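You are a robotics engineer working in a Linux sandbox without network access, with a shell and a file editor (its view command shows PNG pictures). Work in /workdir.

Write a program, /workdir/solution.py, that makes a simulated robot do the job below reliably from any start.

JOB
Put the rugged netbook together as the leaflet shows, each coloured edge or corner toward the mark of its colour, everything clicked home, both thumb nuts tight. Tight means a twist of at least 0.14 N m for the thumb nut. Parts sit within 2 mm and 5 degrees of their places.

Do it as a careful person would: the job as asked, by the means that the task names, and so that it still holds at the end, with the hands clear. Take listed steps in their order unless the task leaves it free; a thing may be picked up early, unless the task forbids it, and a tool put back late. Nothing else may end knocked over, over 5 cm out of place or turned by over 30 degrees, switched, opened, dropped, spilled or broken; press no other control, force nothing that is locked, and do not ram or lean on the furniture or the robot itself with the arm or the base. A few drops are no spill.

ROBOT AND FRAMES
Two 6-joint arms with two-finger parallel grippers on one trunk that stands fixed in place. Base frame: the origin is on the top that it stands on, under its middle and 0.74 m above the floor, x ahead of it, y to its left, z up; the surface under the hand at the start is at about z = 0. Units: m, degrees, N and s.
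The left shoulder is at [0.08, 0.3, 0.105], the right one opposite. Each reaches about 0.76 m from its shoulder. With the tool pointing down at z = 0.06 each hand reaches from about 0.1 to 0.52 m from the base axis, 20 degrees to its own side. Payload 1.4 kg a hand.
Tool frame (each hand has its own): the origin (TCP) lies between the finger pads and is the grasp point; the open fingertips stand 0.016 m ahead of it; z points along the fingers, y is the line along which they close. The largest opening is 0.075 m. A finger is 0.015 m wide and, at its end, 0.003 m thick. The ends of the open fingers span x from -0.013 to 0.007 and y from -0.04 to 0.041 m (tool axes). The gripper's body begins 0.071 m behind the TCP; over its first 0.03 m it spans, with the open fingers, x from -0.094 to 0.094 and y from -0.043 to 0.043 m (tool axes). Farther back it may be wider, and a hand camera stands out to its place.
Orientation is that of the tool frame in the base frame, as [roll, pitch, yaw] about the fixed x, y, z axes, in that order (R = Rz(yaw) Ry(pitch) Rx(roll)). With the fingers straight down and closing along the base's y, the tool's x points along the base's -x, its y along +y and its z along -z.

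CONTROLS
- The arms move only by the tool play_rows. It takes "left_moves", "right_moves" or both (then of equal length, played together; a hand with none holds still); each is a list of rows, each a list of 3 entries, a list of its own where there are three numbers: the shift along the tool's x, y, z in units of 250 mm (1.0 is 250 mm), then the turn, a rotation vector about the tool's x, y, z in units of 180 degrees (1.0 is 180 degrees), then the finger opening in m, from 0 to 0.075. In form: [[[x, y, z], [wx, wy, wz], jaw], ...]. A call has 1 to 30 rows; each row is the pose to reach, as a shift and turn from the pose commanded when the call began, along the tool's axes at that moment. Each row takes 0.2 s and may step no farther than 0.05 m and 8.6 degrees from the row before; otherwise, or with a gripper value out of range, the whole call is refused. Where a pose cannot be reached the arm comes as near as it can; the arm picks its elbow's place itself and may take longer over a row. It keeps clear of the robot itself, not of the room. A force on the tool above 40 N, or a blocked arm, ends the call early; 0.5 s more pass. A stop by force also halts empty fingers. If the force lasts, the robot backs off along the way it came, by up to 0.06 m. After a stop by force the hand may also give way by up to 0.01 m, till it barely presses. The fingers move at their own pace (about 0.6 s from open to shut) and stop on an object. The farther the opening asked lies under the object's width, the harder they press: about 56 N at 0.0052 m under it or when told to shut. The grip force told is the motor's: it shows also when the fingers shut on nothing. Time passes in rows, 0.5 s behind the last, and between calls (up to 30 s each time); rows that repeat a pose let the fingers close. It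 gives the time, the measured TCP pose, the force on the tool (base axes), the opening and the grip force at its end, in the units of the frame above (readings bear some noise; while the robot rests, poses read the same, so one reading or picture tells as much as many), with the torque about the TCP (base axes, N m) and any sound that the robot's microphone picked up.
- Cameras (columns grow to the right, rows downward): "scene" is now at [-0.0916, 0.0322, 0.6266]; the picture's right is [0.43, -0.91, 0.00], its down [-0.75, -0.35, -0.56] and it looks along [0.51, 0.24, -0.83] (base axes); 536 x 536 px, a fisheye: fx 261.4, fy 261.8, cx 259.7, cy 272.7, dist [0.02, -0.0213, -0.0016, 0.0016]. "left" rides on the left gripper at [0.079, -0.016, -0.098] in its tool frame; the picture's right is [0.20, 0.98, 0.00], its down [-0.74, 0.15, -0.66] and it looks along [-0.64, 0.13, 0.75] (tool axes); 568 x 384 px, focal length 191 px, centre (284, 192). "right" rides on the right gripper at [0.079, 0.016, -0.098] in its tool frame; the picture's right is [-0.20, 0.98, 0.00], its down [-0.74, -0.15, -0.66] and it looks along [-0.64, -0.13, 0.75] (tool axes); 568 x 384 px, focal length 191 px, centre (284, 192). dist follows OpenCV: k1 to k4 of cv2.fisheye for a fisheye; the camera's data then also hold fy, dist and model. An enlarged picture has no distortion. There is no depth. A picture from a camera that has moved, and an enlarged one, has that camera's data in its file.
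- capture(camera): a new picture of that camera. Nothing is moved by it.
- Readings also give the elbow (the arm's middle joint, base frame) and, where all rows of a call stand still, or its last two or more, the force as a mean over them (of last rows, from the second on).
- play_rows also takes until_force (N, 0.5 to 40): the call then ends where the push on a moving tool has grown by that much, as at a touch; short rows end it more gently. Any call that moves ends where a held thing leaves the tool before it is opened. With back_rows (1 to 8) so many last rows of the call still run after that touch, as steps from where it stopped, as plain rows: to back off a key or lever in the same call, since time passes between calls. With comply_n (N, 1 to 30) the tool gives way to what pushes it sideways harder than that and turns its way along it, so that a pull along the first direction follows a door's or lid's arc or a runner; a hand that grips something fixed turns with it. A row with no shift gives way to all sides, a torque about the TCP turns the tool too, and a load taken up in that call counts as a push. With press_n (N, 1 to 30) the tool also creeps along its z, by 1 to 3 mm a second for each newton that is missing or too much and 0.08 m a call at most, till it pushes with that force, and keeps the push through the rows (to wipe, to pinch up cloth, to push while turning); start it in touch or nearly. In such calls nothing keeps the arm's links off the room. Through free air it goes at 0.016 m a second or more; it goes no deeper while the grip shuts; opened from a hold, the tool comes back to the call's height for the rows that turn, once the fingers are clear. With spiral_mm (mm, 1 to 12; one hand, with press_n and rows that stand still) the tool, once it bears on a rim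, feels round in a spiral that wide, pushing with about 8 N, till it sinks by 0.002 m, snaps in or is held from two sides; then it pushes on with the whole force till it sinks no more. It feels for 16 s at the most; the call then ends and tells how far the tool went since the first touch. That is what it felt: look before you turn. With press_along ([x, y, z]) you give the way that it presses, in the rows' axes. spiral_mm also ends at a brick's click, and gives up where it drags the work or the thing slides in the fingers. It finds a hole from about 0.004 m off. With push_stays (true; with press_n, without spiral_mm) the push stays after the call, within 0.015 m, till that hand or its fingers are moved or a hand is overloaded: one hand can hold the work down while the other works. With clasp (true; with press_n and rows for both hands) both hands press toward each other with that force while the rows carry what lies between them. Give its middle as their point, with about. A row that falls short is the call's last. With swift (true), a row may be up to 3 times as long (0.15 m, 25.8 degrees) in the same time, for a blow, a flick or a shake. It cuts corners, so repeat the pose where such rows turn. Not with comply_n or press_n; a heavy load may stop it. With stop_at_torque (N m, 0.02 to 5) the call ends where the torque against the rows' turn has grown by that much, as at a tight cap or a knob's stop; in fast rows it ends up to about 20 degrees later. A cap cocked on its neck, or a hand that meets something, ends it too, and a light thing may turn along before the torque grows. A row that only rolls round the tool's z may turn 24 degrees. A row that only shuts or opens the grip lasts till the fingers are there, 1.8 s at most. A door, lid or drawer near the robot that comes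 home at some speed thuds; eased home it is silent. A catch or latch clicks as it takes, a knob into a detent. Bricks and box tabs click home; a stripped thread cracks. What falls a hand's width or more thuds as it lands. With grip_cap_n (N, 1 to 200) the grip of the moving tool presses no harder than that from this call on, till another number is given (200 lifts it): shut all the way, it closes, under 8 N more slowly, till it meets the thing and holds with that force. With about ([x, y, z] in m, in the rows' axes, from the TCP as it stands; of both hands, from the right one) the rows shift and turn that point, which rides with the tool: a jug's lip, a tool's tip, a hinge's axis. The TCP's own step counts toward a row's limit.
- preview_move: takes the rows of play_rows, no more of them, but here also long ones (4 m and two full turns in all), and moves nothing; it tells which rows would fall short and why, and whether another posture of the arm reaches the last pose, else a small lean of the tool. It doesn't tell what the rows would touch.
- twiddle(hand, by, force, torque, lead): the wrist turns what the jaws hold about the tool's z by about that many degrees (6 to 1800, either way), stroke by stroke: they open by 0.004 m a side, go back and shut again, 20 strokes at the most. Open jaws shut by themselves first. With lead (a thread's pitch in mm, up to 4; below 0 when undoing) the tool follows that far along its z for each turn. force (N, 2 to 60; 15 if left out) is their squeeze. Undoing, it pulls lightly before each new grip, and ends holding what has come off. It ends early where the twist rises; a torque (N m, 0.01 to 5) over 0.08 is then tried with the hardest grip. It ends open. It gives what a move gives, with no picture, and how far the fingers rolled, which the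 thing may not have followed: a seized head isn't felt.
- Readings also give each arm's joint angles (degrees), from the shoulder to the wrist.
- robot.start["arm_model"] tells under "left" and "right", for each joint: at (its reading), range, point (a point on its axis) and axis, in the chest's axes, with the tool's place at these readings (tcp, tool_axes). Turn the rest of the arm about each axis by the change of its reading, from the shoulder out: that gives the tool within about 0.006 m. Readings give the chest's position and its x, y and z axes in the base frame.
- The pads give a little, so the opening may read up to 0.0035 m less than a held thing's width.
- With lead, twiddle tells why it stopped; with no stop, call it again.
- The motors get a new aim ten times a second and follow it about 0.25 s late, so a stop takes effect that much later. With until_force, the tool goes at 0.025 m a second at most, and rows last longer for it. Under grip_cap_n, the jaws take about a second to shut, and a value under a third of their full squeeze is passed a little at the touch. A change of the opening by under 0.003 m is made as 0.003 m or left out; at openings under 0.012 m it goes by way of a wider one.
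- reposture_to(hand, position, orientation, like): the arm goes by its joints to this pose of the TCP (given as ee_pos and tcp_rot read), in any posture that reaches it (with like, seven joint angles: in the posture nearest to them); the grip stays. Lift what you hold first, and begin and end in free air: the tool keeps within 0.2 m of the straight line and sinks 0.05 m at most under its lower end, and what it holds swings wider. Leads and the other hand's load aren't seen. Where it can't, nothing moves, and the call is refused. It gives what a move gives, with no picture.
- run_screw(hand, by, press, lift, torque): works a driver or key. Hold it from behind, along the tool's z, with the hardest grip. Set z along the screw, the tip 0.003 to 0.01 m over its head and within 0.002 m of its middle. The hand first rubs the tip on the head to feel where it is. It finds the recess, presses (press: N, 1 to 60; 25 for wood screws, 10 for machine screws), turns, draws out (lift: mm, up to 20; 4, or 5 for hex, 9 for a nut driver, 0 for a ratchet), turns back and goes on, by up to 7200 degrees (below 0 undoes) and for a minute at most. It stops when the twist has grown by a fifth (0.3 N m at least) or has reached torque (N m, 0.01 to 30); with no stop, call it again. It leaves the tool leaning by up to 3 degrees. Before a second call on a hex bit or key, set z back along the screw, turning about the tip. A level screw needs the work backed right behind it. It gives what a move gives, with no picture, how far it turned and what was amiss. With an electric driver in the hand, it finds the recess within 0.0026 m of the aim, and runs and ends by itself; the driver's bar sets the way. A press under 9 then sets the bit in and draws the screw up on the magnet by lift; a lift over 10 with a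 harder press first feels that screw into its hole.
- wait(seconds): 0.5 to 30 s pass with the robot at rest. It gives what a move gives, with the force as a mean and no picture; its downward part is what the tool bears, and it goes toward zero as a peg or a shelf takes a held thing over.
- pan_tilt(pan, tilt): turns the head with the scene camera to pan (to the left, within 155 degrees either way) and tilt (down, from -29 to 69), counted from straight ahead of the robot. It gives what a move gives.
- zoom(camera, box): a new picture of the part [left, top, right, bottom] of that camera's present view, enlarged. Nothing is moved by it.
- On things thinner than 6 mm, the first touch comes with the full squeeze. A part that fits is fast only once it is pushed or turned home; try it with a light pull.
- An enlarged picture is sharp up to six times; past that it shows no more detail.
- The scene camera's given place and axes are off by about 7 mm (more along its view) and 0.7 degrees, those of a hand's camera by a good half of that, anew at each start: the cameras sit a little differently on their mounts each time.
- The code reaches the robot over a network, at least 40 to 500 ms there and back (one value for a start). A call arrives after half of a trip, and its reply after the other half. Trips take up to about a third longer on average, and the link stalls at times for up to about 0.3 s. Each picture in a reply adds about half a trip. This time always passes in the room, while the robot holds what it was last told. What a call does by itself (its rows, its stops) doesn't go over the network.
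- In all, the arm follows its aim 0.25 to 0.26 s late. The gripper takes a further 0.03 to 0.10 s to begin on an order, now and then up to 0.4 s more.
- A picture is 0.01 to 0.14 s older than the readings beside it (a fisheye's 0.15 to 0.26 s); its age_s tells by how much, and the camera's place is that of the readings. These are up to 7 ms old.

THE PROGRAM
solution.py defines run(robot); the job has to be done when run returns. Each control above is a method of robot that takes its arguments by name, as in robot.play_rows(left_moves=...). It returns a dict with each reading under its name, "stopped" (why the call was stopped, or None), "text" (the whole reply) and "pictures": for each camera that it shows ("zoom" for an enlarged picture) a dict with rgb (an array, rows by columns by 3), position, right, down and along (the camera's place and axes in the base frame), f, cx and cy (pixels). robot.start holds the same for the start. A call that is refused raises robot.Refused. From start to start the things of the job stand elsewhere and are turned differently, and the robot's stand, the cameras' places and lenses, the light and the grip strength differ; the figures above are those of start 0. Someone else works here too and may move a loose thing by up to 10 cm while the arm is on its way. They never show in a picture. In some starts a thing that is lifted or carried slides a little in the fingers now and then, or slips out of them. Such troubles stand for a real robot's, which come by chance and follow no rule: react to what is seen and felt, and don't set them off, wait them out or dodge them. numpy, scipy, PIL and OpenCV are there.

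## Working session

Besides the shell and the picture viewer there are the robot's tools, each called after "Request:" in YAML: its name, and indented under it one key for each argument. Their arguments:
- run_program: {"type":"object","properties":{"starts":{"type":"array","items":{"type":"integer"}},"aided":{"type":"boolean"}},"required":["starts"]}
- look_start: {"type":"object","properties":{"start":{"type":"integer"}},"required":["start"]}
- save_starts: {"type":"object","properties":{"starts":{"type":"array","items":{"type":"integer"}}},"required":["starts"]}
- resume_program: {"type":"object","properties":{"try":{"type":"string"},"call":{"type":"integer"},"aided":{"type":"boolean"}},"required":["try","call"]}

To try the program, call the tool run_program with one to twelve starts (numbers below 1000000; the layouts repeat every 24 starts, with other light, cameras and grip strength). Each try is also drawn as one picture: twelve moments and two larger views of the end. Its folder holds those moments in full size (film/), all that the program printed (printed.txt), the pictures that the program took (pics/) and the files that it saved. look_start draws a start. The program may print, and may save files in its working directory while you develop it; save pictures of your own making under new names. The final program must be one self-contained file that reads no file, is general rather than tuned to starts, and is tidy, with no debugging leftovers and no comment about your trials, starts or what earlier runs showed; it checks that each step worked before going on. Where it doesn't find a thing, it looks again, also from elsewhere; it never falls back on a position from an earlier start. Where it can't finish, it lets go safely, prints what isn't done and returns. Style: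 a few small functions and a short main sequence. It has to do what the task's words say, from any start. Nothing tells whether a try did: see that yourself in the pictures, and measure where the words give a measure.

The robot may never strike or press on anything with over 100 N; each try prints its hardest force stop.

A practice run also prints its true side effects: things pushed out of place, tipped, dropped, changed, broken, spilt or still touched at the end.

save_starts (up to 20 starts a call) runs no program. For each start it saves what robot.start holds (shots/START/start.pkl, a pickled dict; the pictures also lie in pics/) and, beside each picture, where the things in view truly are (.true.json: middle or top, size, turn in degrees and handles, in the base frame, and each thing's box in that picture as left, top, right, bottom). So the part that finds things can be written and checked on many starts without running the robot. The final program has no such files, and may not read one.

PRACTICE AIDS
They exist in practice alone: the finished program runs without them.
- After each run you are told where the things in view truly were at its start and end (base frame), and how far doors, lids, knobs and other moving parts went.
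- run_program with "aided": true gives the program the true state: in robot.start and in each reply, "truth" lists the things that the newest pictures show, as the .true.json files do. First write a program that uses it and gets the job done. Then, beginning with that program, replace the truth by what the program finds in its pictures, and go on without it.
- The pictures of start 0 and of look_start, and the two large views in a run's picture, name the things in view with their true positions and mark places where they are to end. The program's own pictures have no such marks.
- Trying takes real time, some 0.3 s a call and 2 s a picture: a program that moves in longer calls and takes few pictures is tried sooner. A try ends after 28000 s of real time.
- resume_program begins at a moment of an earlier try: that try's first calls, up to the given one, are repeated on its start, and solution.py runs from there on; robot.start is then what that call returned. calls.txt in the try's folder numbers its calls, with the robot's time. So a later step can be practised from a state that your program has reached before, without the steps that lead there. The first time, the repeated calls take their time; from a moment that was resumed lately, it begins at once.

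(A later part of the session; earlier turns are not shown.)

View /workdir/runs/002_start0/film.png

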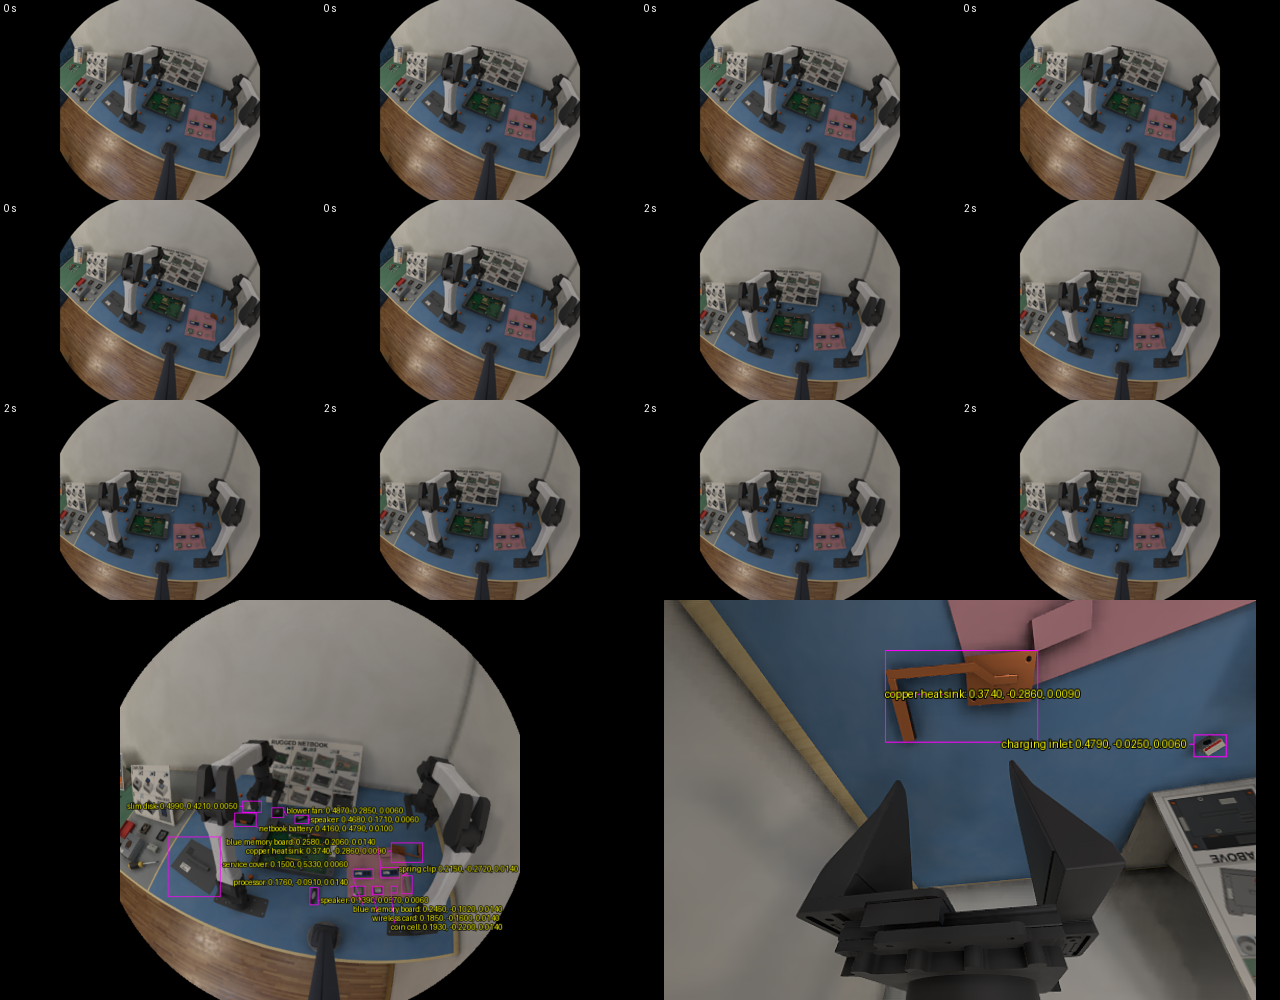

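View /workdir/runs/002_start0/pics/001_zoom.png

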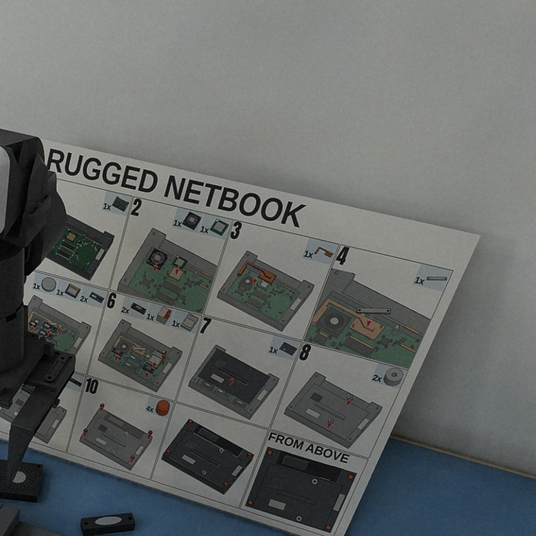

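View /workdir/runs/002_start0/pics/003_zoom.png

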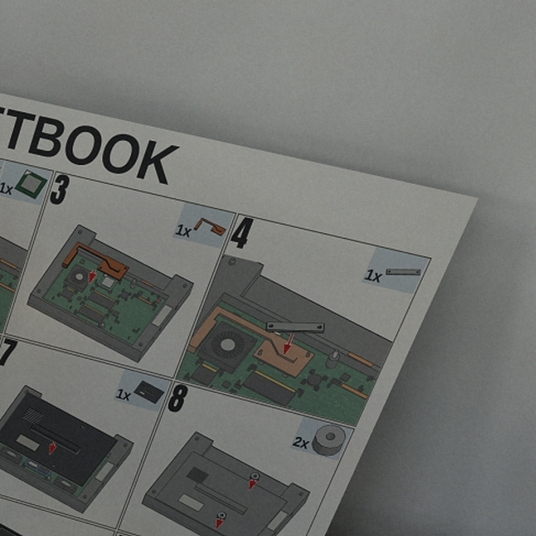

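View /workdir/runs/002_start0/pics/004_zoom.png

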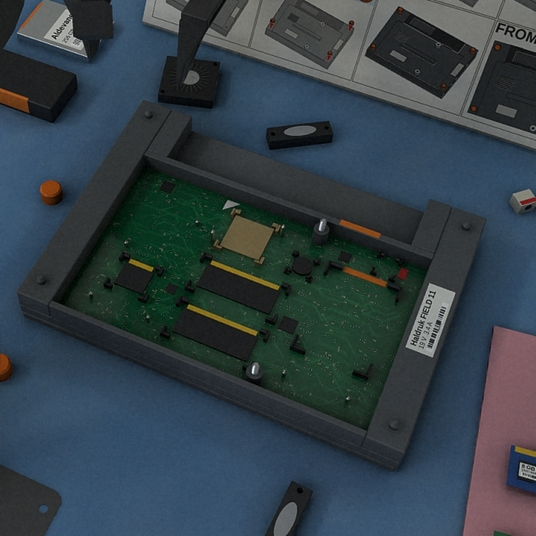

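View /workdir/runs/002_start0/pics/005_zoom.png

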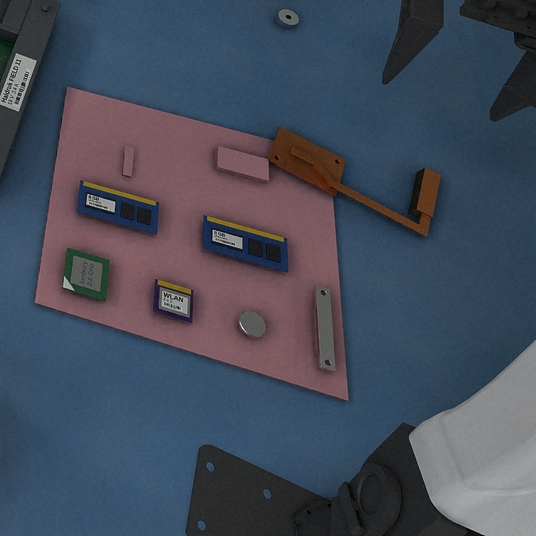

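```bash
cd /workdir; python3 - <<'EOF'
import pickle, json, numpy as np
from PIL import Image
for s in range(20):
    names={}
    for c in ('scene','left','right'):
        d=json.load(open(f'shots/{s}/pics/000_{c}.true.json'))
        if s==0 and c=='scene': print(d if not isinstance(d,list) else d[:2])
        for t in (d if isinstance(d,list) else d['things']):
            names[(t['name'],tuple(t['centre']))]=t
    st=pickle.load(open(f'shots/{s}/start.pkl','rb'))
    print('---',s, st['head pan, tilt'], st['left_ee_pos'], st['right_ee_pos'])
    print('; '.join(f"{k[0]} {k[1][0]:.3f},{k[1][1]:.3f},{k[1][2]:.3f} y{t['yaw']:.0f}" + (f" T{t['tilt']}" if t['tilt'] else '') for k,t in sorted(names.items())))
EOF
```

```text
{'time_s': 0.0, 'things': [{'name': 'processor', 'centre': [0.176, -0.091, 0.014], 'size': [0.035, 0.035, 0.003], 'yaw': 7.0, 'tilt': 0, 'foot_top_z': [0.012, 0.015], 'box': [342, 343, 358, 360]}, {'name': 'blower fan', 'centre': [0.487, 0.285, 0.006], 'size': [0.05, 0.05, 0.011], 'yaw': 106.0, 'tilt': 0, 'foot_top_z': [0.0, 0.011], 'box': [257, 218, 274, 231]}, {'name': 'copper heat sink', 'centre': [0.374, -0.286, 0.009], 'size': [0.134, 0.071, 0.011], 'yaw': 82.0, 'tilt': 3, 'foot_top_z': [0.0, 0.018], 'box': [402, 300, 443, 336]}, {'name': 'slim disk', 'centre': [0.499, 0.421, 0.005], 'size': [0.054, 0.078, 0.009], 'yaw': 0.0, 'tilt': 0, 'foot_top_z': [0.0, 0.009], 'box': [219, 203, 243, 220]}, {'name': 'charging inlet', 'centre': [0.479, -0.025, 0.006], 'size': [0.014, 0.016, 0.012], 'yaw': -136.0, 'tilt': 0, 'foot_top_z': [0.0, 0.012]}, {'name': 'speaker', 'centre': [0.139, 0.057, 0.006], 'size': [0.056, 0.016, 0.012], 'yaw': -3.0, 'tilt': 0, 'foot_top_z': [0.0, 0.012], 'box': [284, 332, 299, 356]}, {'name': 'speaker', 'centre': [0.468, 0.171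, 0.006], 'size': [0.056, 0.016, 0.012], 'yaw': 124.0, 'tilt': 0, 'foot_top_z': [0.0, 0.012], 'box': [287, 235, 305, 243]}, {'name': 'service cover', 'centre': [0.15, 0.533, 0.006], 'size': [0.25, 0.164, 0.012], 'yaw': -101.0, 'tilt': 0, 'foot_top_z': [0.0, 0.012], 'box': [110, 240, 174, 317]}, {'name': 'spring clip', 'centre': [0.215, -0.272, 0.014], 'size': [0.062, 0.043, 0.003], 'yaw': -23.0, 'tilt': 0, 'foot_top_z': [0.012, 0.015], 'box': [409, 348, 417, 372]}, {'name': 'blue memory board', 'centre': [0.245, -0.102, 0.014], 'size': [0.068, 0.03, 0.004], 'yaw': -83.0, 'tilt': 0, 'foot_top_z': [0.012, 0.016], 'box': [348, 321, 373, 339]}, {'name': 'blue memory board', 'centre': [0.258, -0.206, 0.014], 'size': [0.068, 0.03, 0.004], 'yaw': -83.0, 'tilt': 0, 'foot_top_z': [0.012, 0.016], 'box': [384, 329, 407, 348]}, {'name': 'wireless card', 'centre': [0.185, -0.16, 0.014], 'size': [0.03, 0.027, 0.003], 'yaw': -83.0, 'tilt': 0, 'foot_top_z': [0.012, 0.015], 'box': [369, 350, 381, 364]}, {'name': 'coin cell', 'centre': [0.193, -0.22, 0.014], 'size': [0.02, 0.02, 0.003], 'yaw': -83.0, 'tilt': 0, 'foot_top_z': [0.012, 0.015], 'box': [391, 358, 399, 366]}, {'name': 'netbook battery', 'centre': [0.416, 0.479, 0.01], 'size': [0.206, 0.048, 0.02], 'yaw': -90.0, 'tilt': 0, 'foot_top_z': [0.0, 0.02], 'box': [209, 216, 235, 236]}, {'name': 'rubber foot', 'centre': [0.32, 0.336, 0.007], 'size': [0.018, 0.018, 0.013], 'yaw': -8.0, 'tilt': 0, 'foot_top_z': [0.0, 0.013]}, {'name': 'rubber foot', 'centre': [0.66, 0.398, 0.007], 'size': [0.018, 0.018, 0.013], 'yaw': -59.0, 'tilt': 0, 'foot_top_z': [0.0, 0.013]}]}
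--- 0 [25.2, 56.0] [0.3976, 0.2935, 0.1138] [0.3989, -0.2943, 0.1217]
blower fan 0.487,0.285,0.006 y106; blue memory board 0.245,-0.102,0.014 y-83; blue memory board 0.258,-0.206,0.014 y-83; charging inlet 0.479,-0.025,0.006 y-136; coin cell 0.193,-0.220,0.014 y-83; copper heat sink 0.374,-0.286,0.009 y82 T3; netbook battery 0.416,0.479,0.010 y-90; processor 0.176,-0.091,0.014 y7; rubber foot 0.320,0.336,0.007 y-8; rubber foot 0.660,0.398,0.007 y-59; service cover 0.150,0.533,0.006 y-101; slim disk 0.499,0.421,0.005 y0; speaker 0.139,0.057,0.006 y-3; speaker 0.468,0.171,0.006 y124; spring clip 0.215,-0.272,0.014 y-23; wireless card 0.185,-0.160,0.014 y-83
--- 1 [18.1, 63.3] [0.3986, 0.2934, 0.1127] [0.3981, -0.2935, 0.1215]
blower fan 0.438,0.353,0.006 y-165; blue memory board 0.294,-0.135,0.014 y-92; blue memory board 0.297,-0.030,0.014 y-92; charging inlet 0.415,0.134,0.006 y32; coin cell 0.227,-0.137,0.014 y-92; copper heat sink 0.461,-0.166,0.005 y-173; netbook battery 0.384,0.547,0.010 y-90; processor 0.231,-0.007,0.014 y-2; service cover 0.096,0.549,0.006 y-132; slim disk 0.445,0.236,0.005 y-1; speaker 0.439,0.075,0.006 y102; speaker 0.494,-0.053,0.006 y-147; spring clip 0.240,-0.193,0.014 y-32; thumb nut 0.215,-0.322,0.005 y-86; thumb nut 0.299,-0.301,0.005 y121; wireless card 0.229,-0.077,0.014 y-92
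--- 2 [32.8, 55.7] [0.3984, 0.2934, 0.1129] [0.3989, -0.2943, 0.1214]
blower fan 0.607,0.513,0.006 y122; blue memory board 0.177,-0.043,0.014 y-83; blue memory board 0.190,-0.147,0.014 y-83; charging inlet 0.315,0.408,0.006 y-127; coin cell 0.124,-0.160,0.014 y-83; copper heat sink 0.353,-0.241,0.007 y-67 T8; netbook battery 0.381,0.496,0.010 y-89; processor 0.108,-0.031,0.014 y7; service cover 0.123,0.504,0.006 y5; slim disk 0.433,0.262,0.005 y82; speaker 0.363,-0.038,0.006 y63; speaker 0.502,-0.077,0.006 y17; spring clip 0.146,-0.213,0.014 y-23; thumb nut 0.176,-0.305,0.005 y59; thumb nut 0.403,0.164,0.005 y-167; wireless card 0.117,-0.101,0.014 y-83
--- 3 [5.3, 50.4] [0.3982, 0.2934, 0.1129] [0.3993, -0.2936, 0.1216]
blower fan 0.477,0.242,0.006 y-1; blue memory board 0.284,-0.081,0.014 y-86; blue memory board 0.290,-0.186,0.014 y-86; charging inlet 0.477,0.138,0.006 y176; coin cell 0.224,-0.195,0.014 y-86; copper heat sink 0.491,-0.322,0.003 y94 T2; netbook battery 0.422,0.427,0.010 y110; processor 0.216,-0.066,0.014 y4; service cover 0.203,0.516,0.006 y62; slim disk 0.093,0.135,0.005 y-62; speaker 0.472,-0.022,0.006 y-165; speaker 0.588,-0.085,0.006 y114; spring clip 0.242,-0.249,0.014 y-27; thumb nut 0.198,-0.329,0.005 y-55; thumb nut 0.567,-0.217,0.005 y173; wireless card 0.220,-0.136,0.014 y-86
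--- 4 [8.3, 59.2] [0.3984, 0.2936, 0.1126] [0.3986, -0.294, 0.121]
blower fan 0.682,0.312,0.006 y-2; blue memory board 0.313,-0.179,0.014 y-88; blue memory board 0.316,-0.284,0.014 y-88; charging inlet 0.412,0.233,0.006 y70; coin cell 0.249,-0.291,0.014 y-88; copper heat sink 0.542,-0.376,0.003 y-24 T2; netbook battery 0.533,0.512,0.010 y86; processor 0.245,-0.161,0.014 y2; service cover 0.244,0.459,0.006 y82; slim disk 0.490,0.111,0.005 y7; speaker 0.125,-0.021,0.006 y-54; speaker 0.555,-0.256,0.006 y176; spring clip 0.266,-0.346,0.014 y-28; thumb nut 0.381,-0.419,0.005 y-93; thumb nut 0.545,-0.395,0.005 y23; wireless card 0.247,-0.231,0.014 y-88
--- 5 [6.0, 47.1] [0.2864, 0.4413, 0.1155] [0.3985, -0.2942, 0.1217]
blower fan 0.475,0.298,0.006 y-56; blue memory board 0.257,-0.136,0.014 y-74; blue memory board 0.286,-0.237,0.014 y-74; charging inlet 0.482,-0.152,0.006 y-1; coin cell 0.223,-0.261,0.014 y-74; copper heat sink 0.347,-0.089,0.007 y-170 T2; netbook battery 0.430,0.451,0.010 y-93; processor 0.187,-0.136,0.014 y16; service cover 0.257,0.456,0.006 y90; slim disk 0.479,0.170,0.005 y-25; speaker 0.482,-0.037,0.006 y179; speaker 0.660,-0.229,0.006 y-144; spring clip 0.253,-0.309,0.014 y-14; thumb nut 0.473,0.043,0.005 y156; thumb nut 0.506,0.091,0.005 y54; wireless card 0.207,-0.203,0.014 y-74
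--- 6 [-3.5, 47.1] [0.3982, 0.294, 0.107] [0.399, -0.2936, 0.1213]
blower fan 0.489,0.157,0.006 y-81; blue memory board 0.306,-0.340,0.014 y-90; blue memory board 0.306,-0.235,0.014 y-90; charging inlet 0.475,-0.102,0.006 y46; copper heat sink 0.412,-0.337,0.011 y102 T6; netbook battery 0.450,0.308,0.010 y89; processor 0.239,-0.215,0.014 y0; rubber foot 0.534,0.306,0.007 y-117; service cover 0.242,0.397,0.006 y-91; slim disk 0.474,0.012,0.005 y-168; speaker 0.289,-0.475,0.006 y141; speaker 0.502,-0.292,0.006 y42; spring clip 0.254,-0.400,0.014 y-30; thumb nut 0.493,-0.189,0.005 y-3; thumb nut 0.612,-0.340,0.005 y-28; wireless card 0.239,-0.285,0.014 y-90
--- 7 [16.6, 39.3] [0.3975, 0.2926, 0.1136] [0.3978, -0.2946, 0.1217]
blower fan 0.430,0.301,0.006 y2; blue memory board 0.234,-0.031,0.014 y-87; blue memory board 0.239,-0.136,0.014 y-87; charging inlet 0.414,0.094,0.006 y59; coin cell 0.173,-0.144,0.014 y-87; copper heat sink 0.316,-0.269,0.006 y-80 T4; netbook battery 0.361,0.549,0.010 y-98; processor 0.166,-0.014,0.014 y3; service cover 0.062,0.517,0.006 y8; slim disk 0.420,0.211,0.005 y3; speaker 0.410,-0.011,0.006 y80; speaker 0.494,-0.082,0.006 y132; spring clip 0.190,-0.198,0.014 y-28; thumb nut 0.400,-0.097,0.005 y-33; thumb nut 0.469,-0.197,0.005 y91; wireless card 0.170,-0.084,0.014 y-87
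--- 8 [28.6, 56.1] [0.3975, 0.2931, 0.1129] [0.3975, -0.2945, 0.1215]
blower fan 0.484,0.280,0.006 y-77; blue memory board 0.268,-0.198,0.014 y-96; blue memory board 0.279,-0.093,0.014 y-96; coin cell 0.200,-0.195,0.014 y-96; copper heat sink 0.363,-0.122,0.008 y106 T3; netbook battery 0.435,0.450,0.010 y-94; processor 0.214,-0.066,0.014 y-6; rubber foot 0.310,0.345,0.007 y93; service cover 0.216,0.498,0.006 y174; slim disk 0.481,0.175,0.005 y2; speaker 0.465,0.031,0.006 y-61; speaker 0.517,0.071,0.006 y85; spring clip 0.209,-0.252,0.014 y-36; thumb nut 0.319,-0.334,0.005 y-107; thumb nut 0.600,-0.260,0.005 y16; wireless card 0.207,-0.136,0.014 y-96
--- 9 [11.4, 45.0] [0.3982, 0.2932, 0.1137] [0.3988, -0.2955, 0.1218]
blower fan 0.435,0.027,0.006 y-176; blue memory board 0.268,-0.050,0.014 y-89; blue memory board 0.270,-0.155,0.014 y-89; charging inlet 0.118,0.013,0.006 y131; coin cell 0.203,-0.162,0.014 y-89; copper heat sink 0.512,-0.215,0.003 y65 T2; netbook battery 0.381,0.530,0.010 y-94; processor 0.200,-0.032,0.014 y1; service cover 0.185,0.518,0.006 y-82; slim disk 0.435,0.230,0.005 y172; speaker 0.090,0.183,0.006 y10; speaker 0.452,-0.095,0.006 y-60; spring clip 0.219,-0.216,0.014 y-29; thumb nut 0.036,-0.148,0.005 y48; thumb nut 0.089,0.095,0.005 y-103; wireless card 0.202,-0.102,0.014 y-89
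--- 10 [28.2, 50.2] [0.3975, 0.2929, 0.1053] [0.3982, -0.2932, 0.1235]
blower fan 0.492,0.281,0.006 y-89; blue memory board 0.294,-0.182,0.014 y-93; blue memory board 0.301,-0.077,0.014 y-93; charging inlet 0.495,0.138,0.006 y-169; coin cell 0.227,-0.183,0.014 y-93; copper heat sink 0.398,-0.299,0.006 y-87 T4; netbook battery 0.422,0.442,0.010 y-83; processor 0.235,-0.053,0.014 y-3; service cover 0.192,0.534,0.006 y-31; slim disk 0.594,0.430,0.005 y18; speaker 0.466,-0.182,0.006 y92; speaker 0.594,-0.142,0.006 y161; spring clip 0.239,-0.239,0.014 y-34; thumb nut 0.326,-0.370,0.005 y-160; thumb nut 0.476,-0.251,0.005 y24; wireless card 0.231,-0.123,0.014 y-93
--- 11 [13.7, 33.2] [0.3987, 0.2941, 0.1122] [0.3991, -0.2938, 0.1211]
blower fan 0.490,0.412,0.006 y150; blue memory board 0.307,-0.183,0.014 y-91; blue memory board 0.308,-0.078,0.014 y-91; charging inlet 0.461,-0.156,0.006 y100; coin cell 0.240,-0.187,0.014 y-91; copper heat sink 0.566,-0.222,0.003 y93 T2; netbook battery 0.384,0.482,0.010 y96; processor 0.242,-0.057,0.014 y-1; service cover 0.205,0.526,0.006 y114; slim disk 0.483,0.212,0.005 y-16; speaker 0.472,0.045,0.006 y-82; speaker 0.491,-0.087,0.006 y178; spring clip 0.254,-0.243,0.014 y-31; thumb nut 0.267,-0.345,0.005 y173; thumb nut 0.351,-0.313,0.005 y83; wireless card 0.241,-0.127,0.014 y-91
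--- 12 [22.2, 47.3] [0.3978, 0.2939, 0.1132] [0.3982, -0.2937, 0.1215]
blower fan 0.425,0.281,0.006 y-78; blue memory board 0.256,-0.140,0.014 y-90; blue memory board 0.256,-0.035,0.014 y-90; charging inlet 0.403,-0.025,0.006 y-149; coin cell 0.189,-0.145,0.014 y-90; copper heat sink 0.388,-0.169,0.006 y47 T4; netbook battery 0.380,0.547,0.010 y-84; processor 0.189,-0.015,0.014 y0; service cover 0.164,0.516,0.006 y-163; slim disk 0.594,0.490,0.005 y-89; speaker 0.094,0.041,0.006 y69; speaker 0.504,-0.140,0.006 y78; spring clip 0.204,-0.200,0.014 y-30; thumb nut 0.244,-0.294,0.005 y-148; thumb nut 0.435,0.036,0.005 y-158; wireless card 0.189,-0.085,0.014 y-90
--- 13 [22.8, 37.4] [0.3971, 0.2936, 0.1135] [0.3981, -0.2943, 0.1212]
blower fan 0.433,0.288,0.006 y-148; blue memory board 0.256,-0.140,0.014 y-90; blue memory board 0.256,-0.035,0.014 y-90; charging inlet 0.444,-0.043,0.006 y-3; coin cell 0.189,-0.145,0.014 y-90; copper heat sink 0.366,-0.168,0.010 y67 T8; netbook battery 0.391,0.494,0.010 y-85; processor 0.189,-0.015,0.014 y0; service cover 0.123,0.533,0.006 y71; slim disk 0.426,0.157,0.005 y5; speaker 0.418,0.057,0.006 y105; speaker 0.502,-0.193,0.006 y-88; spring clip 0.204,-0.200,0.014 y-30; thumb nut 0.219,-0.281,0.005 y-53; thumb nut 0.271,-0.260,0.005 y18; wireless card 0.189,-0.085,0.014 y-90
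--- 14 [27.5, 41.4] [0.3982, 0.293, 0.113] [0.3993, -0.2937, 0.121]
blower fan 0.491,0.292,0.006 y-18; blue memory board 0.280,-0.103,0.014 y-90; blue memory board 0.281,-0.208,0.014 y-90; charging inlet 0.093,0.079,0.006 y-78; coin cell 0.214,-0.213,0.014 y-90; copper heat sink 0.653,-0.133,0.003 y4 T2; netbook battery 0.470,0.596,0.010 y16; processor 0.213,-0.083,0.014 y0; service cover 0.188,0.513,0.006 y65; slim disk 0.469,0.199,0.005 y4; speaker 0.392,-0.339,0.006 y-52; speaker 0.457,-0.090,0.006 y-107; spring clip 0.229,-0.268,0.014 y-30; thumb nut 0.308,-0.355,0.005 y146; thumb nut 0.474,-0.216,0.005 y-72; wireless card 0.213,-0.153,0.014 y-90
--- 15 [8.0, 41.4] [0.3971, 0.2933, 0.1132] [0.3989, -0.2936, 0.1218]
blower fan 0.488,0.158,0.006 y-100; blue memory board 0.306,-0.290,0.014 y-90; blue memory board 0.306,-0.185,0.014 y-90; charging inlet 0.495,-0.066,0.006 y-30; coin cell 0.239,-0.295,0.014 y-90; copper heat sink 0.474,-0.430,0.003 y38 T2; netbook battery 0.429,0.360,0.010 y-90; processor 0.239,-0.165,0.014 y0; rubber foot 0.549,0.501,0.007 y170; service cover 0.242,0.456,0.006 y-166; slim disk 0.485,0.009,0.005 y96; speaker 0.488,-0.249,0.006 y-4; speaker 0.616,-0.229,0.006 y157; spring clip 0.254,-0.350,0.014 y-30; thumb nut 0.507,-0.130,0.005 y180; wireless card 0.239,-0.235,0.014 y-90
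--- 16 [27.4, 58.5] [0.3981, 0.2931, 0.1136] [0.3977, -0.2936, 0.1217]
blower fan 0.465,0.277,0.006 y-87; blue memory board 0.304,-0.096,0.014 y-84; blue memory board 0.315,-0.200,0.014 y-84; charging inlet 0.446,0.083,0.006 y15; coin cell 0.249,-0.212,0.014 y-84; copper heat sink 0.433,-0.338,0.003 y178 T2; netbook battery 0.489,0.613,0.010 y-7; processor 0.236,-0.083,0.014 y6; service cover 0.233,0.429,0.006 y178; slim disk 0.478,0.173,0.005 y-9; speaker 0.483,0.050,0.006 y-93; speaker 0.616,-0.115,0.006 y5; spring clip 0.270,-0.265,0.014 y-24; thumb nut 0.115,-0.155,0.005 y-40; thumb nut 0.486,-0.009,0.005 y-98; wireless card 0.243,-0.152,0.014 y-84
--- 17 [40.9, 60.4] [0.3973, 0.2939, 0.113] [0.3992, -0.2931, 0.1215]
blower fan 0.442,0.365,0.006 y-92; blue memory board 0.245,-0.147,0.014 y-92; blue memory board 0.249,-0.042,0.014 y-92; charging inlet 0.443,0.111,0.006 y-47; coin cell 0.178,-0.150,0.014 y-92; copper heat sink 0.501,-0.214,0.003 y-120 T2; netbook battery 0.393,0.521,0.010 y-97; processor 0.182,-0.020,0.014 y-2; service cover 0.115,0.522,0.006 y-165; slim disk 0.442,0.223,0.005 y-7; speaker 0.415,0.050,0.006 y-80; speaker 0.448,-0.088,0.006 y72; spring clip 0.192,-0.205,0.014 y-32; thumb nut 0.076,-0.127,0.005 y106; thumb nut 0.291,-0.311,0.005 y-102; wireless card 0.180,-0.090,0.014 y-92
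--- 18 [25.5, 57.8] [0.3975, 0.2933, 0.1132] [0.3981, -0.2937, 0.1214]
blue memory board 0.292,-0.181,0.014 y-93; blue memory board 0.298,-0.076,0.014 y-93; coin cell 0.225,-0.182,0.014 y-93; copper heat sink 0.492,-0.225,0.003 y-138 T2; netbook battery 0.411,0.432,0.010 y-91; processor 0.232,-0.052,0.014 y-3; rubber foot 0.359,0.571,0.007 y113; rubber foot 0.451,0.292,0.007 y-58; service cover 0.210,0.517,0.006 y76; slim disk 0.475,0.110,0.005 y-12; speaker 0.463,-0.049,0.006 y-119; speaker 0.487,0.329,0.006 y179; spring clip 0.236,-0.237,0.014 y-34; thumb nut 0.226,-0.327,0.005 y-11; thumb nut 0.318,-0.317,0.005 y77; wireless card 0.228,-0.122,0.014 y-93
--- 19 [40.4, 61.0] [0.3983, 0.2933, 0.1122] [0.3988, -0.2941, 0.1216]
blower fan 0.507,0.461,0.006 y-102; blue memory board 0.256,-0.140,0.014 y-90; blue memory board 0.256,-0.035,0.014 y-90; charging inlet 0.408,0.039,0.006 y57; coin cell 0.189,-0.145,0.014 y-90; copper heat sink 0.365,-0.165,0.007 y-93 T2; netbook battery 0.370,0.500,0.010 y-87; processor 0.189,-0.015,0.014 y0; service cover 0.127,0.562,0.006 y133; slim disk 0.431,0.216,0.005 y-19; speaker 0.449,-0.044,0.006 y-118; speaker 0.578,-0.111,0.006 y-113; spring clip 0.204,-0.200,0.014 y-30; thumb nut 0.022,-0.179,0.005 y-90; thumb nut 0.181,-0.275,0.005 y63; wireless card 0.189,-0.085,0.014 y-90
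```

```bash
cd /workdir; mkdir -p tmp; python3 - <<'EOF'
import pickle, json, numpy as np
from PIL import Image
for k in range(2):
    im=Image.new('RGB',(536*3,536*2))
    for i in range(6):
        st=pickle.load(open(f'shots/{k*6+i+1}/start.pkl','rb'))
        im.paste(Image.fromarray(st['pictures']['scene']['rgb']),(536*(i%3),536*(i//3)))
    im.save(f'tmp/m{k}.png')
EOF
```

```text
(no output)
```

View /workdir/tmp/m0.png

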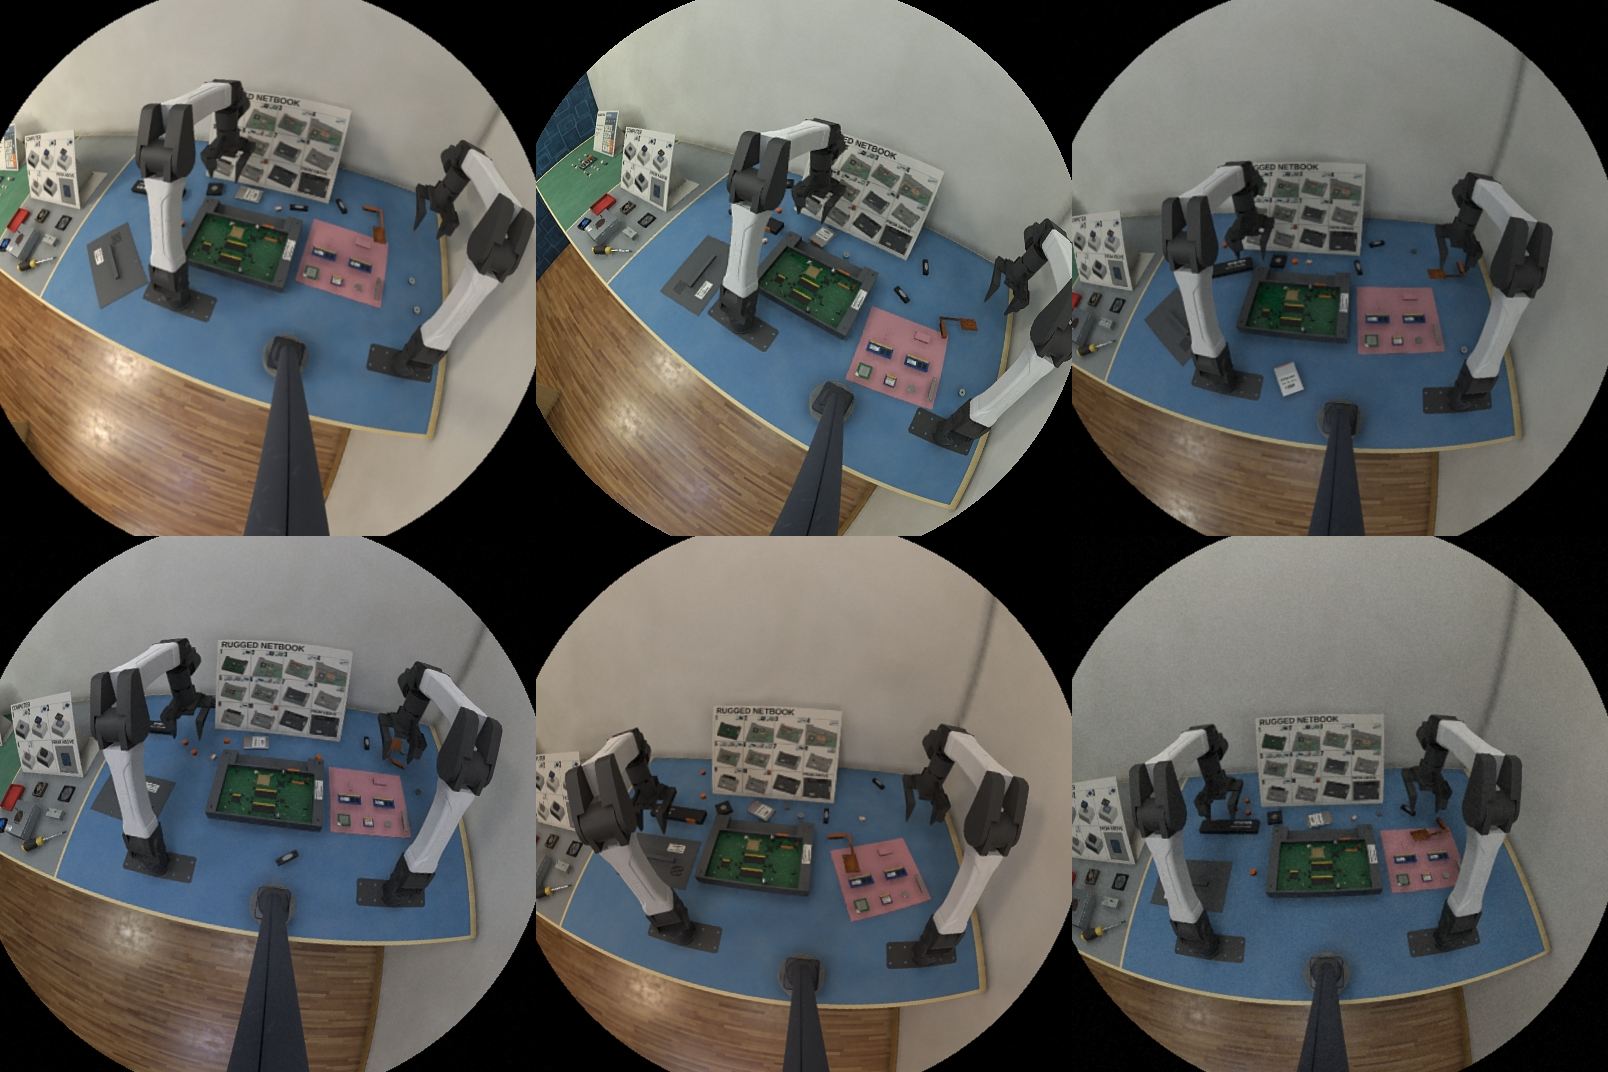

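```bash
cd /workdir; cat > solution.py <<'EOF'
import numpy as np, time, os, sys
from scipy.spatial.transform import Rotation as Rot
def pose(r,h):
    return np.array(r[h+'_ee_pos']), Rot.from_euler('xyz',r[h+'_tcp_rot'],degrees=True).as_matrix()
def down(yaw=0,tilt=0):
    return Rot.from_euler('z',yaw,degrees=True).as_matrix()@np.diag([-1.,1,-1])@Rot.from_euler('y',tilt,degrees=True).as_matrix()
class B: pass
def move(b,h,p,R,jaw=0.075,**kw):
    p0,R0=pose(b.r,h)
    d=R0.T@(np.array(p)-p0); w=Rot.from_matrix(R0.T@R).as_rotvec()
    n=int(max(1,np.ceil(np.linalg.norm(d)/0.03),np.ceil(np.degrees(np.linalg.norm(w))/7)))
    rows=[[list(d*k/n/.25),list(w*k/n/np.pi),jaw] for k in range(1,n+1)]
    t=time.time()
    b.r=b.robot.play_rows(**{h+'_moves':rows},**kw)
    p1,R1=pose(b.r,h)
    print(h,n,'err',np.round((p1-p)*1000,1),np.round(np.degrees(Rot.from_matrix(R1@R.T).as_rotvec()),1),b.r['stopped'],list(b.r['pictures']),b.r[h+'_joint angles'],round(time.time()-t,2))
def run(robot):
    print(os.getcwd(),sys.version,os.cpu_count())
    b=B(); b.robot=robot; b.r=robot.start
    move(b,'left',[0.25,0.45,0.18],down(30))
    print(b.r['text'])
    robot.pan_tilt(pan=10,tilt=35)
    t=time.time()
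    r=robot.capture(camera='scene'); print(time.time()-t)
    for x in range(3):
      for y in range(2):
        t=time.time()
        r=robot.zoom(camera='scene',box=[185+x*45,205+y*45,185+x*45+60,205+y*45+60]); print(time.time()-t, r['text'])
    move(b,'left',[0.42,0.2,0.2],down(0,0))
    move(b,'left',[0.46,0.16,0.16],down(0,0))
    r=robot.capture(camera='left')
    r=robot.zoom(camera='left',box=[100,0,384,192]); print(r['text'],{k:v for k,v in r['pictures']['zoom'].items() if k!='rgb'}, r['pictures']['zoom']['rgb'].shape)
EOF
```

```text
(no output)
```

Request:
run_program:
  starts: [0]

```text
start 0: the program ran to its end; ended at 7 s after 13 calls; force stops 0; side effects: none; picture: runs/003_start0/film.png
truly, at the start (base frame, m): processor middle [0.176, -0.091, 0.014], turned 7.0 degrees; blower fan middle [0.487, 0.285, 0.006], turned 106.0 degrees; copper heat sink middle [0.374, -0.286, 0.009], turned 82.0 degrees; slim disk middle [0.499, 0.421, 0.005], turned 0.0 degrees; charging inlet middle [0.479, -0.025, 0.006], turned -136.0 degrees; speaker middle [0.139, 0.057, 0.006], turned -3.0 degrees; speaker middle [0.468, 0.171, 0.006], turned 124.0 degrees; service cover middle [0.15, 0.533, 0.006], turned -101.0 degrees; spring clip middle [0.215, -0.272, 0.014], turned -23.0 degrees; blue memory board middle [0.245, -0.102, 0.014], turned -83.0 degrees; blue memory board middle [0.258, -0.206, 0.014], turned -83.0 degrees; wireless card middle [0.185, -0.16, 0.014], turned -83.0 degrees; coin cell middle [0.193, -0.22, 0.014], turned -83.0 degrees; netbook battery middle [0.416, 0.479, 0.01], turned -90.0 degrees; rubber foot middle [0.32, 0.336, 0.007], turned -8.0 degrees; rubber foot middle [0.66, 0.398, 0.007], turned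 -59.0 degrees
truly, at the end (base frame, m): processor middle [0.176, -0.091, 0.014], turned 7.0 degrees; blower fan middle [0.487, 0.285, 0.006], turned 106.0 degrees; copper heat sink middle [0.374, -0.286, 0.009], turned 82.0 degrees; slim disk middle [0.499, 0.421, 0.005], turned 0.0 degrees; charging inlet middle [0.479, -0.025, 0.006], turned -136.0 degrees; speaker middle [0.139, 0.057, 0.006], turned -3.0 degrees; speaker middle [0.468, 0.171, 0.006], turned 124.0 degrees; service cover middle [0.15, 0.533, 0.006], turned -101.0 degrees; spring clip middle [0.215, -0.272, 0.014], turned -23.0 degrees; blue memory board middle [0.245, -0.102, 0.014], turned -83.0 degrees; blue memory board middle [0.258, -0.206, 0.014], turned -83.0 degrees; wireless card middle [0.185, -0.16, 0.014], turned -83.0 degrees; coin cell middle [0.193, -0.22, 0.014], turned -83.0 degrees; netbook battery middle [0.416, 0.479, 0.01], turned -90.0 degrees; rubber foot middle [0.32, 0.336, 0.007], turned -8.0 degrees; rubber foot middle [0.159, 0.291, 0.007], turned 154.0 degrees
/workdir/runs/003_start0 3.13.15 (main, Aug  5 2026, 12:25:43) [GCC 15.3.0] 2
left 8 err [ 4.5 -1.6 -7.8] [-0.7  0.   0.9] None [] [-36.6, 4.8, 0.0, 88.8, 86.8, 89.5, -5.8] 1.68
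t: 2.2
left_ee_pos: [0.2545, 0.4484, 0.1722]
left_tcp_rot: [-179.4, -0.4, -149.1]
left_ft_force: [0.4, 1.2, -1.5]
left_torque: [-0.07, -0.11, 0.09]
left_width: 0.075
left_grip_force: 0.0
left_joint angles: [-36.6, 4.8, 0.0, 88.8, 86.8, 89.5, -5.8]
left_elbow: [0.0941, 0.3249, 0.368]
right_ee_pos: [0.399, -0.294, 0.1217]
right_tcp_rot: [179.4, -0.8, 179.5]
right_ft_force: [-0.5, -0.6, -0.7]
right_torque: [0.02, -0.02, -0.01]
right_width: 0.075
right_grip_force: 0.0
right_joint angles: [0.5, 25.9, 0.0, 73.6, 81.4, 89.3, 1.1]
right_elbow: [0.1949, -0.2989, 0.3429]
left joints allow a turn about the tool's z of: [80.0, -100.0]
chest position: [0.0001, -0.0, 0.1048]
chest axes: [[1.0, 0.0, 0.0], [0.0, 1.0, 0.0], [0.0, 0.0, 1.0]]
head pan, tilt: [25.2, 56.0]
1.3421638011932373
0.9154620170593262 7.65 times; it has an f, cx and cy of its own
0.9247815608978271 7.65 times; it has an f, cx and cy of its own
0.7204282283782959 7.65 times; it has an f, cx and cy of its own
0.8772213459014893 7.65 times; it has an f, cx and cy of its own
0.7443163394927979 7.65 times; it has an f, cx and cy of its own
0.913292407989502 7.65 times; it has an f, cx and cy of its own
left 10 err [-157.1  233.9  -27. ] [-0.7  0.7 27.4] None [] [-32.7, 4.8, 0.0, 88.7, 87.3, 89.6, -5.3] 0.89
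left 12 err [-97.6 127.5   9.7] [-0.2 -0.9 12.7] None [] [0.4, 16.5, 0.0, 75.3, 87.4, 89.9, 13.1] 2.01
2.00 times; it has an f, cx and cy of its own {'position': array([0.2872, 0.2538, 0.266 ]), 'right': array([-0.4161,  0.9093, -0.0083]), 'down': array([0.6752, 0.3151, 0.667 ]), 'along': array([ 0.609 ,  0.2719, -0.745 ]), 'f': 382.0, 'cx': 368.0, 'cy': 384.0, 'age_s': 0.031} (384, 568, 3)
```

```bash
cd /workdir; ls runs/003_start0/pics; python3 - <<'EOF'
from PIL import Image
import glob
fs=sorted(glob.glob('runs/003_start0/pics/*zoom.png'))
im=Image.new('RGB',(536*3,536*2))
for i,f in enumerate(fs[:6]):
    im.paste(Image.open(f),(536*(i//2),536*(i%2)))
im.save('tmp/m0.png')
EOF
```

```text
000_left.json
000_left.png
000_right.json
000_right.png
000_scene.json
000_scene.png
003_scene.json
003_scene.png
004_zoom.json
004_zoom.png
005_zoom.json
005_zoom.png
006_zoom.json
006_zoom.png
007_zoom.json
007_zoom.png
008_zoom.json
008_zoom.png
009_zoom.json
009_zoom.png
012_left.json
012_left.png
013_zoom.json
013_zoom.png
```

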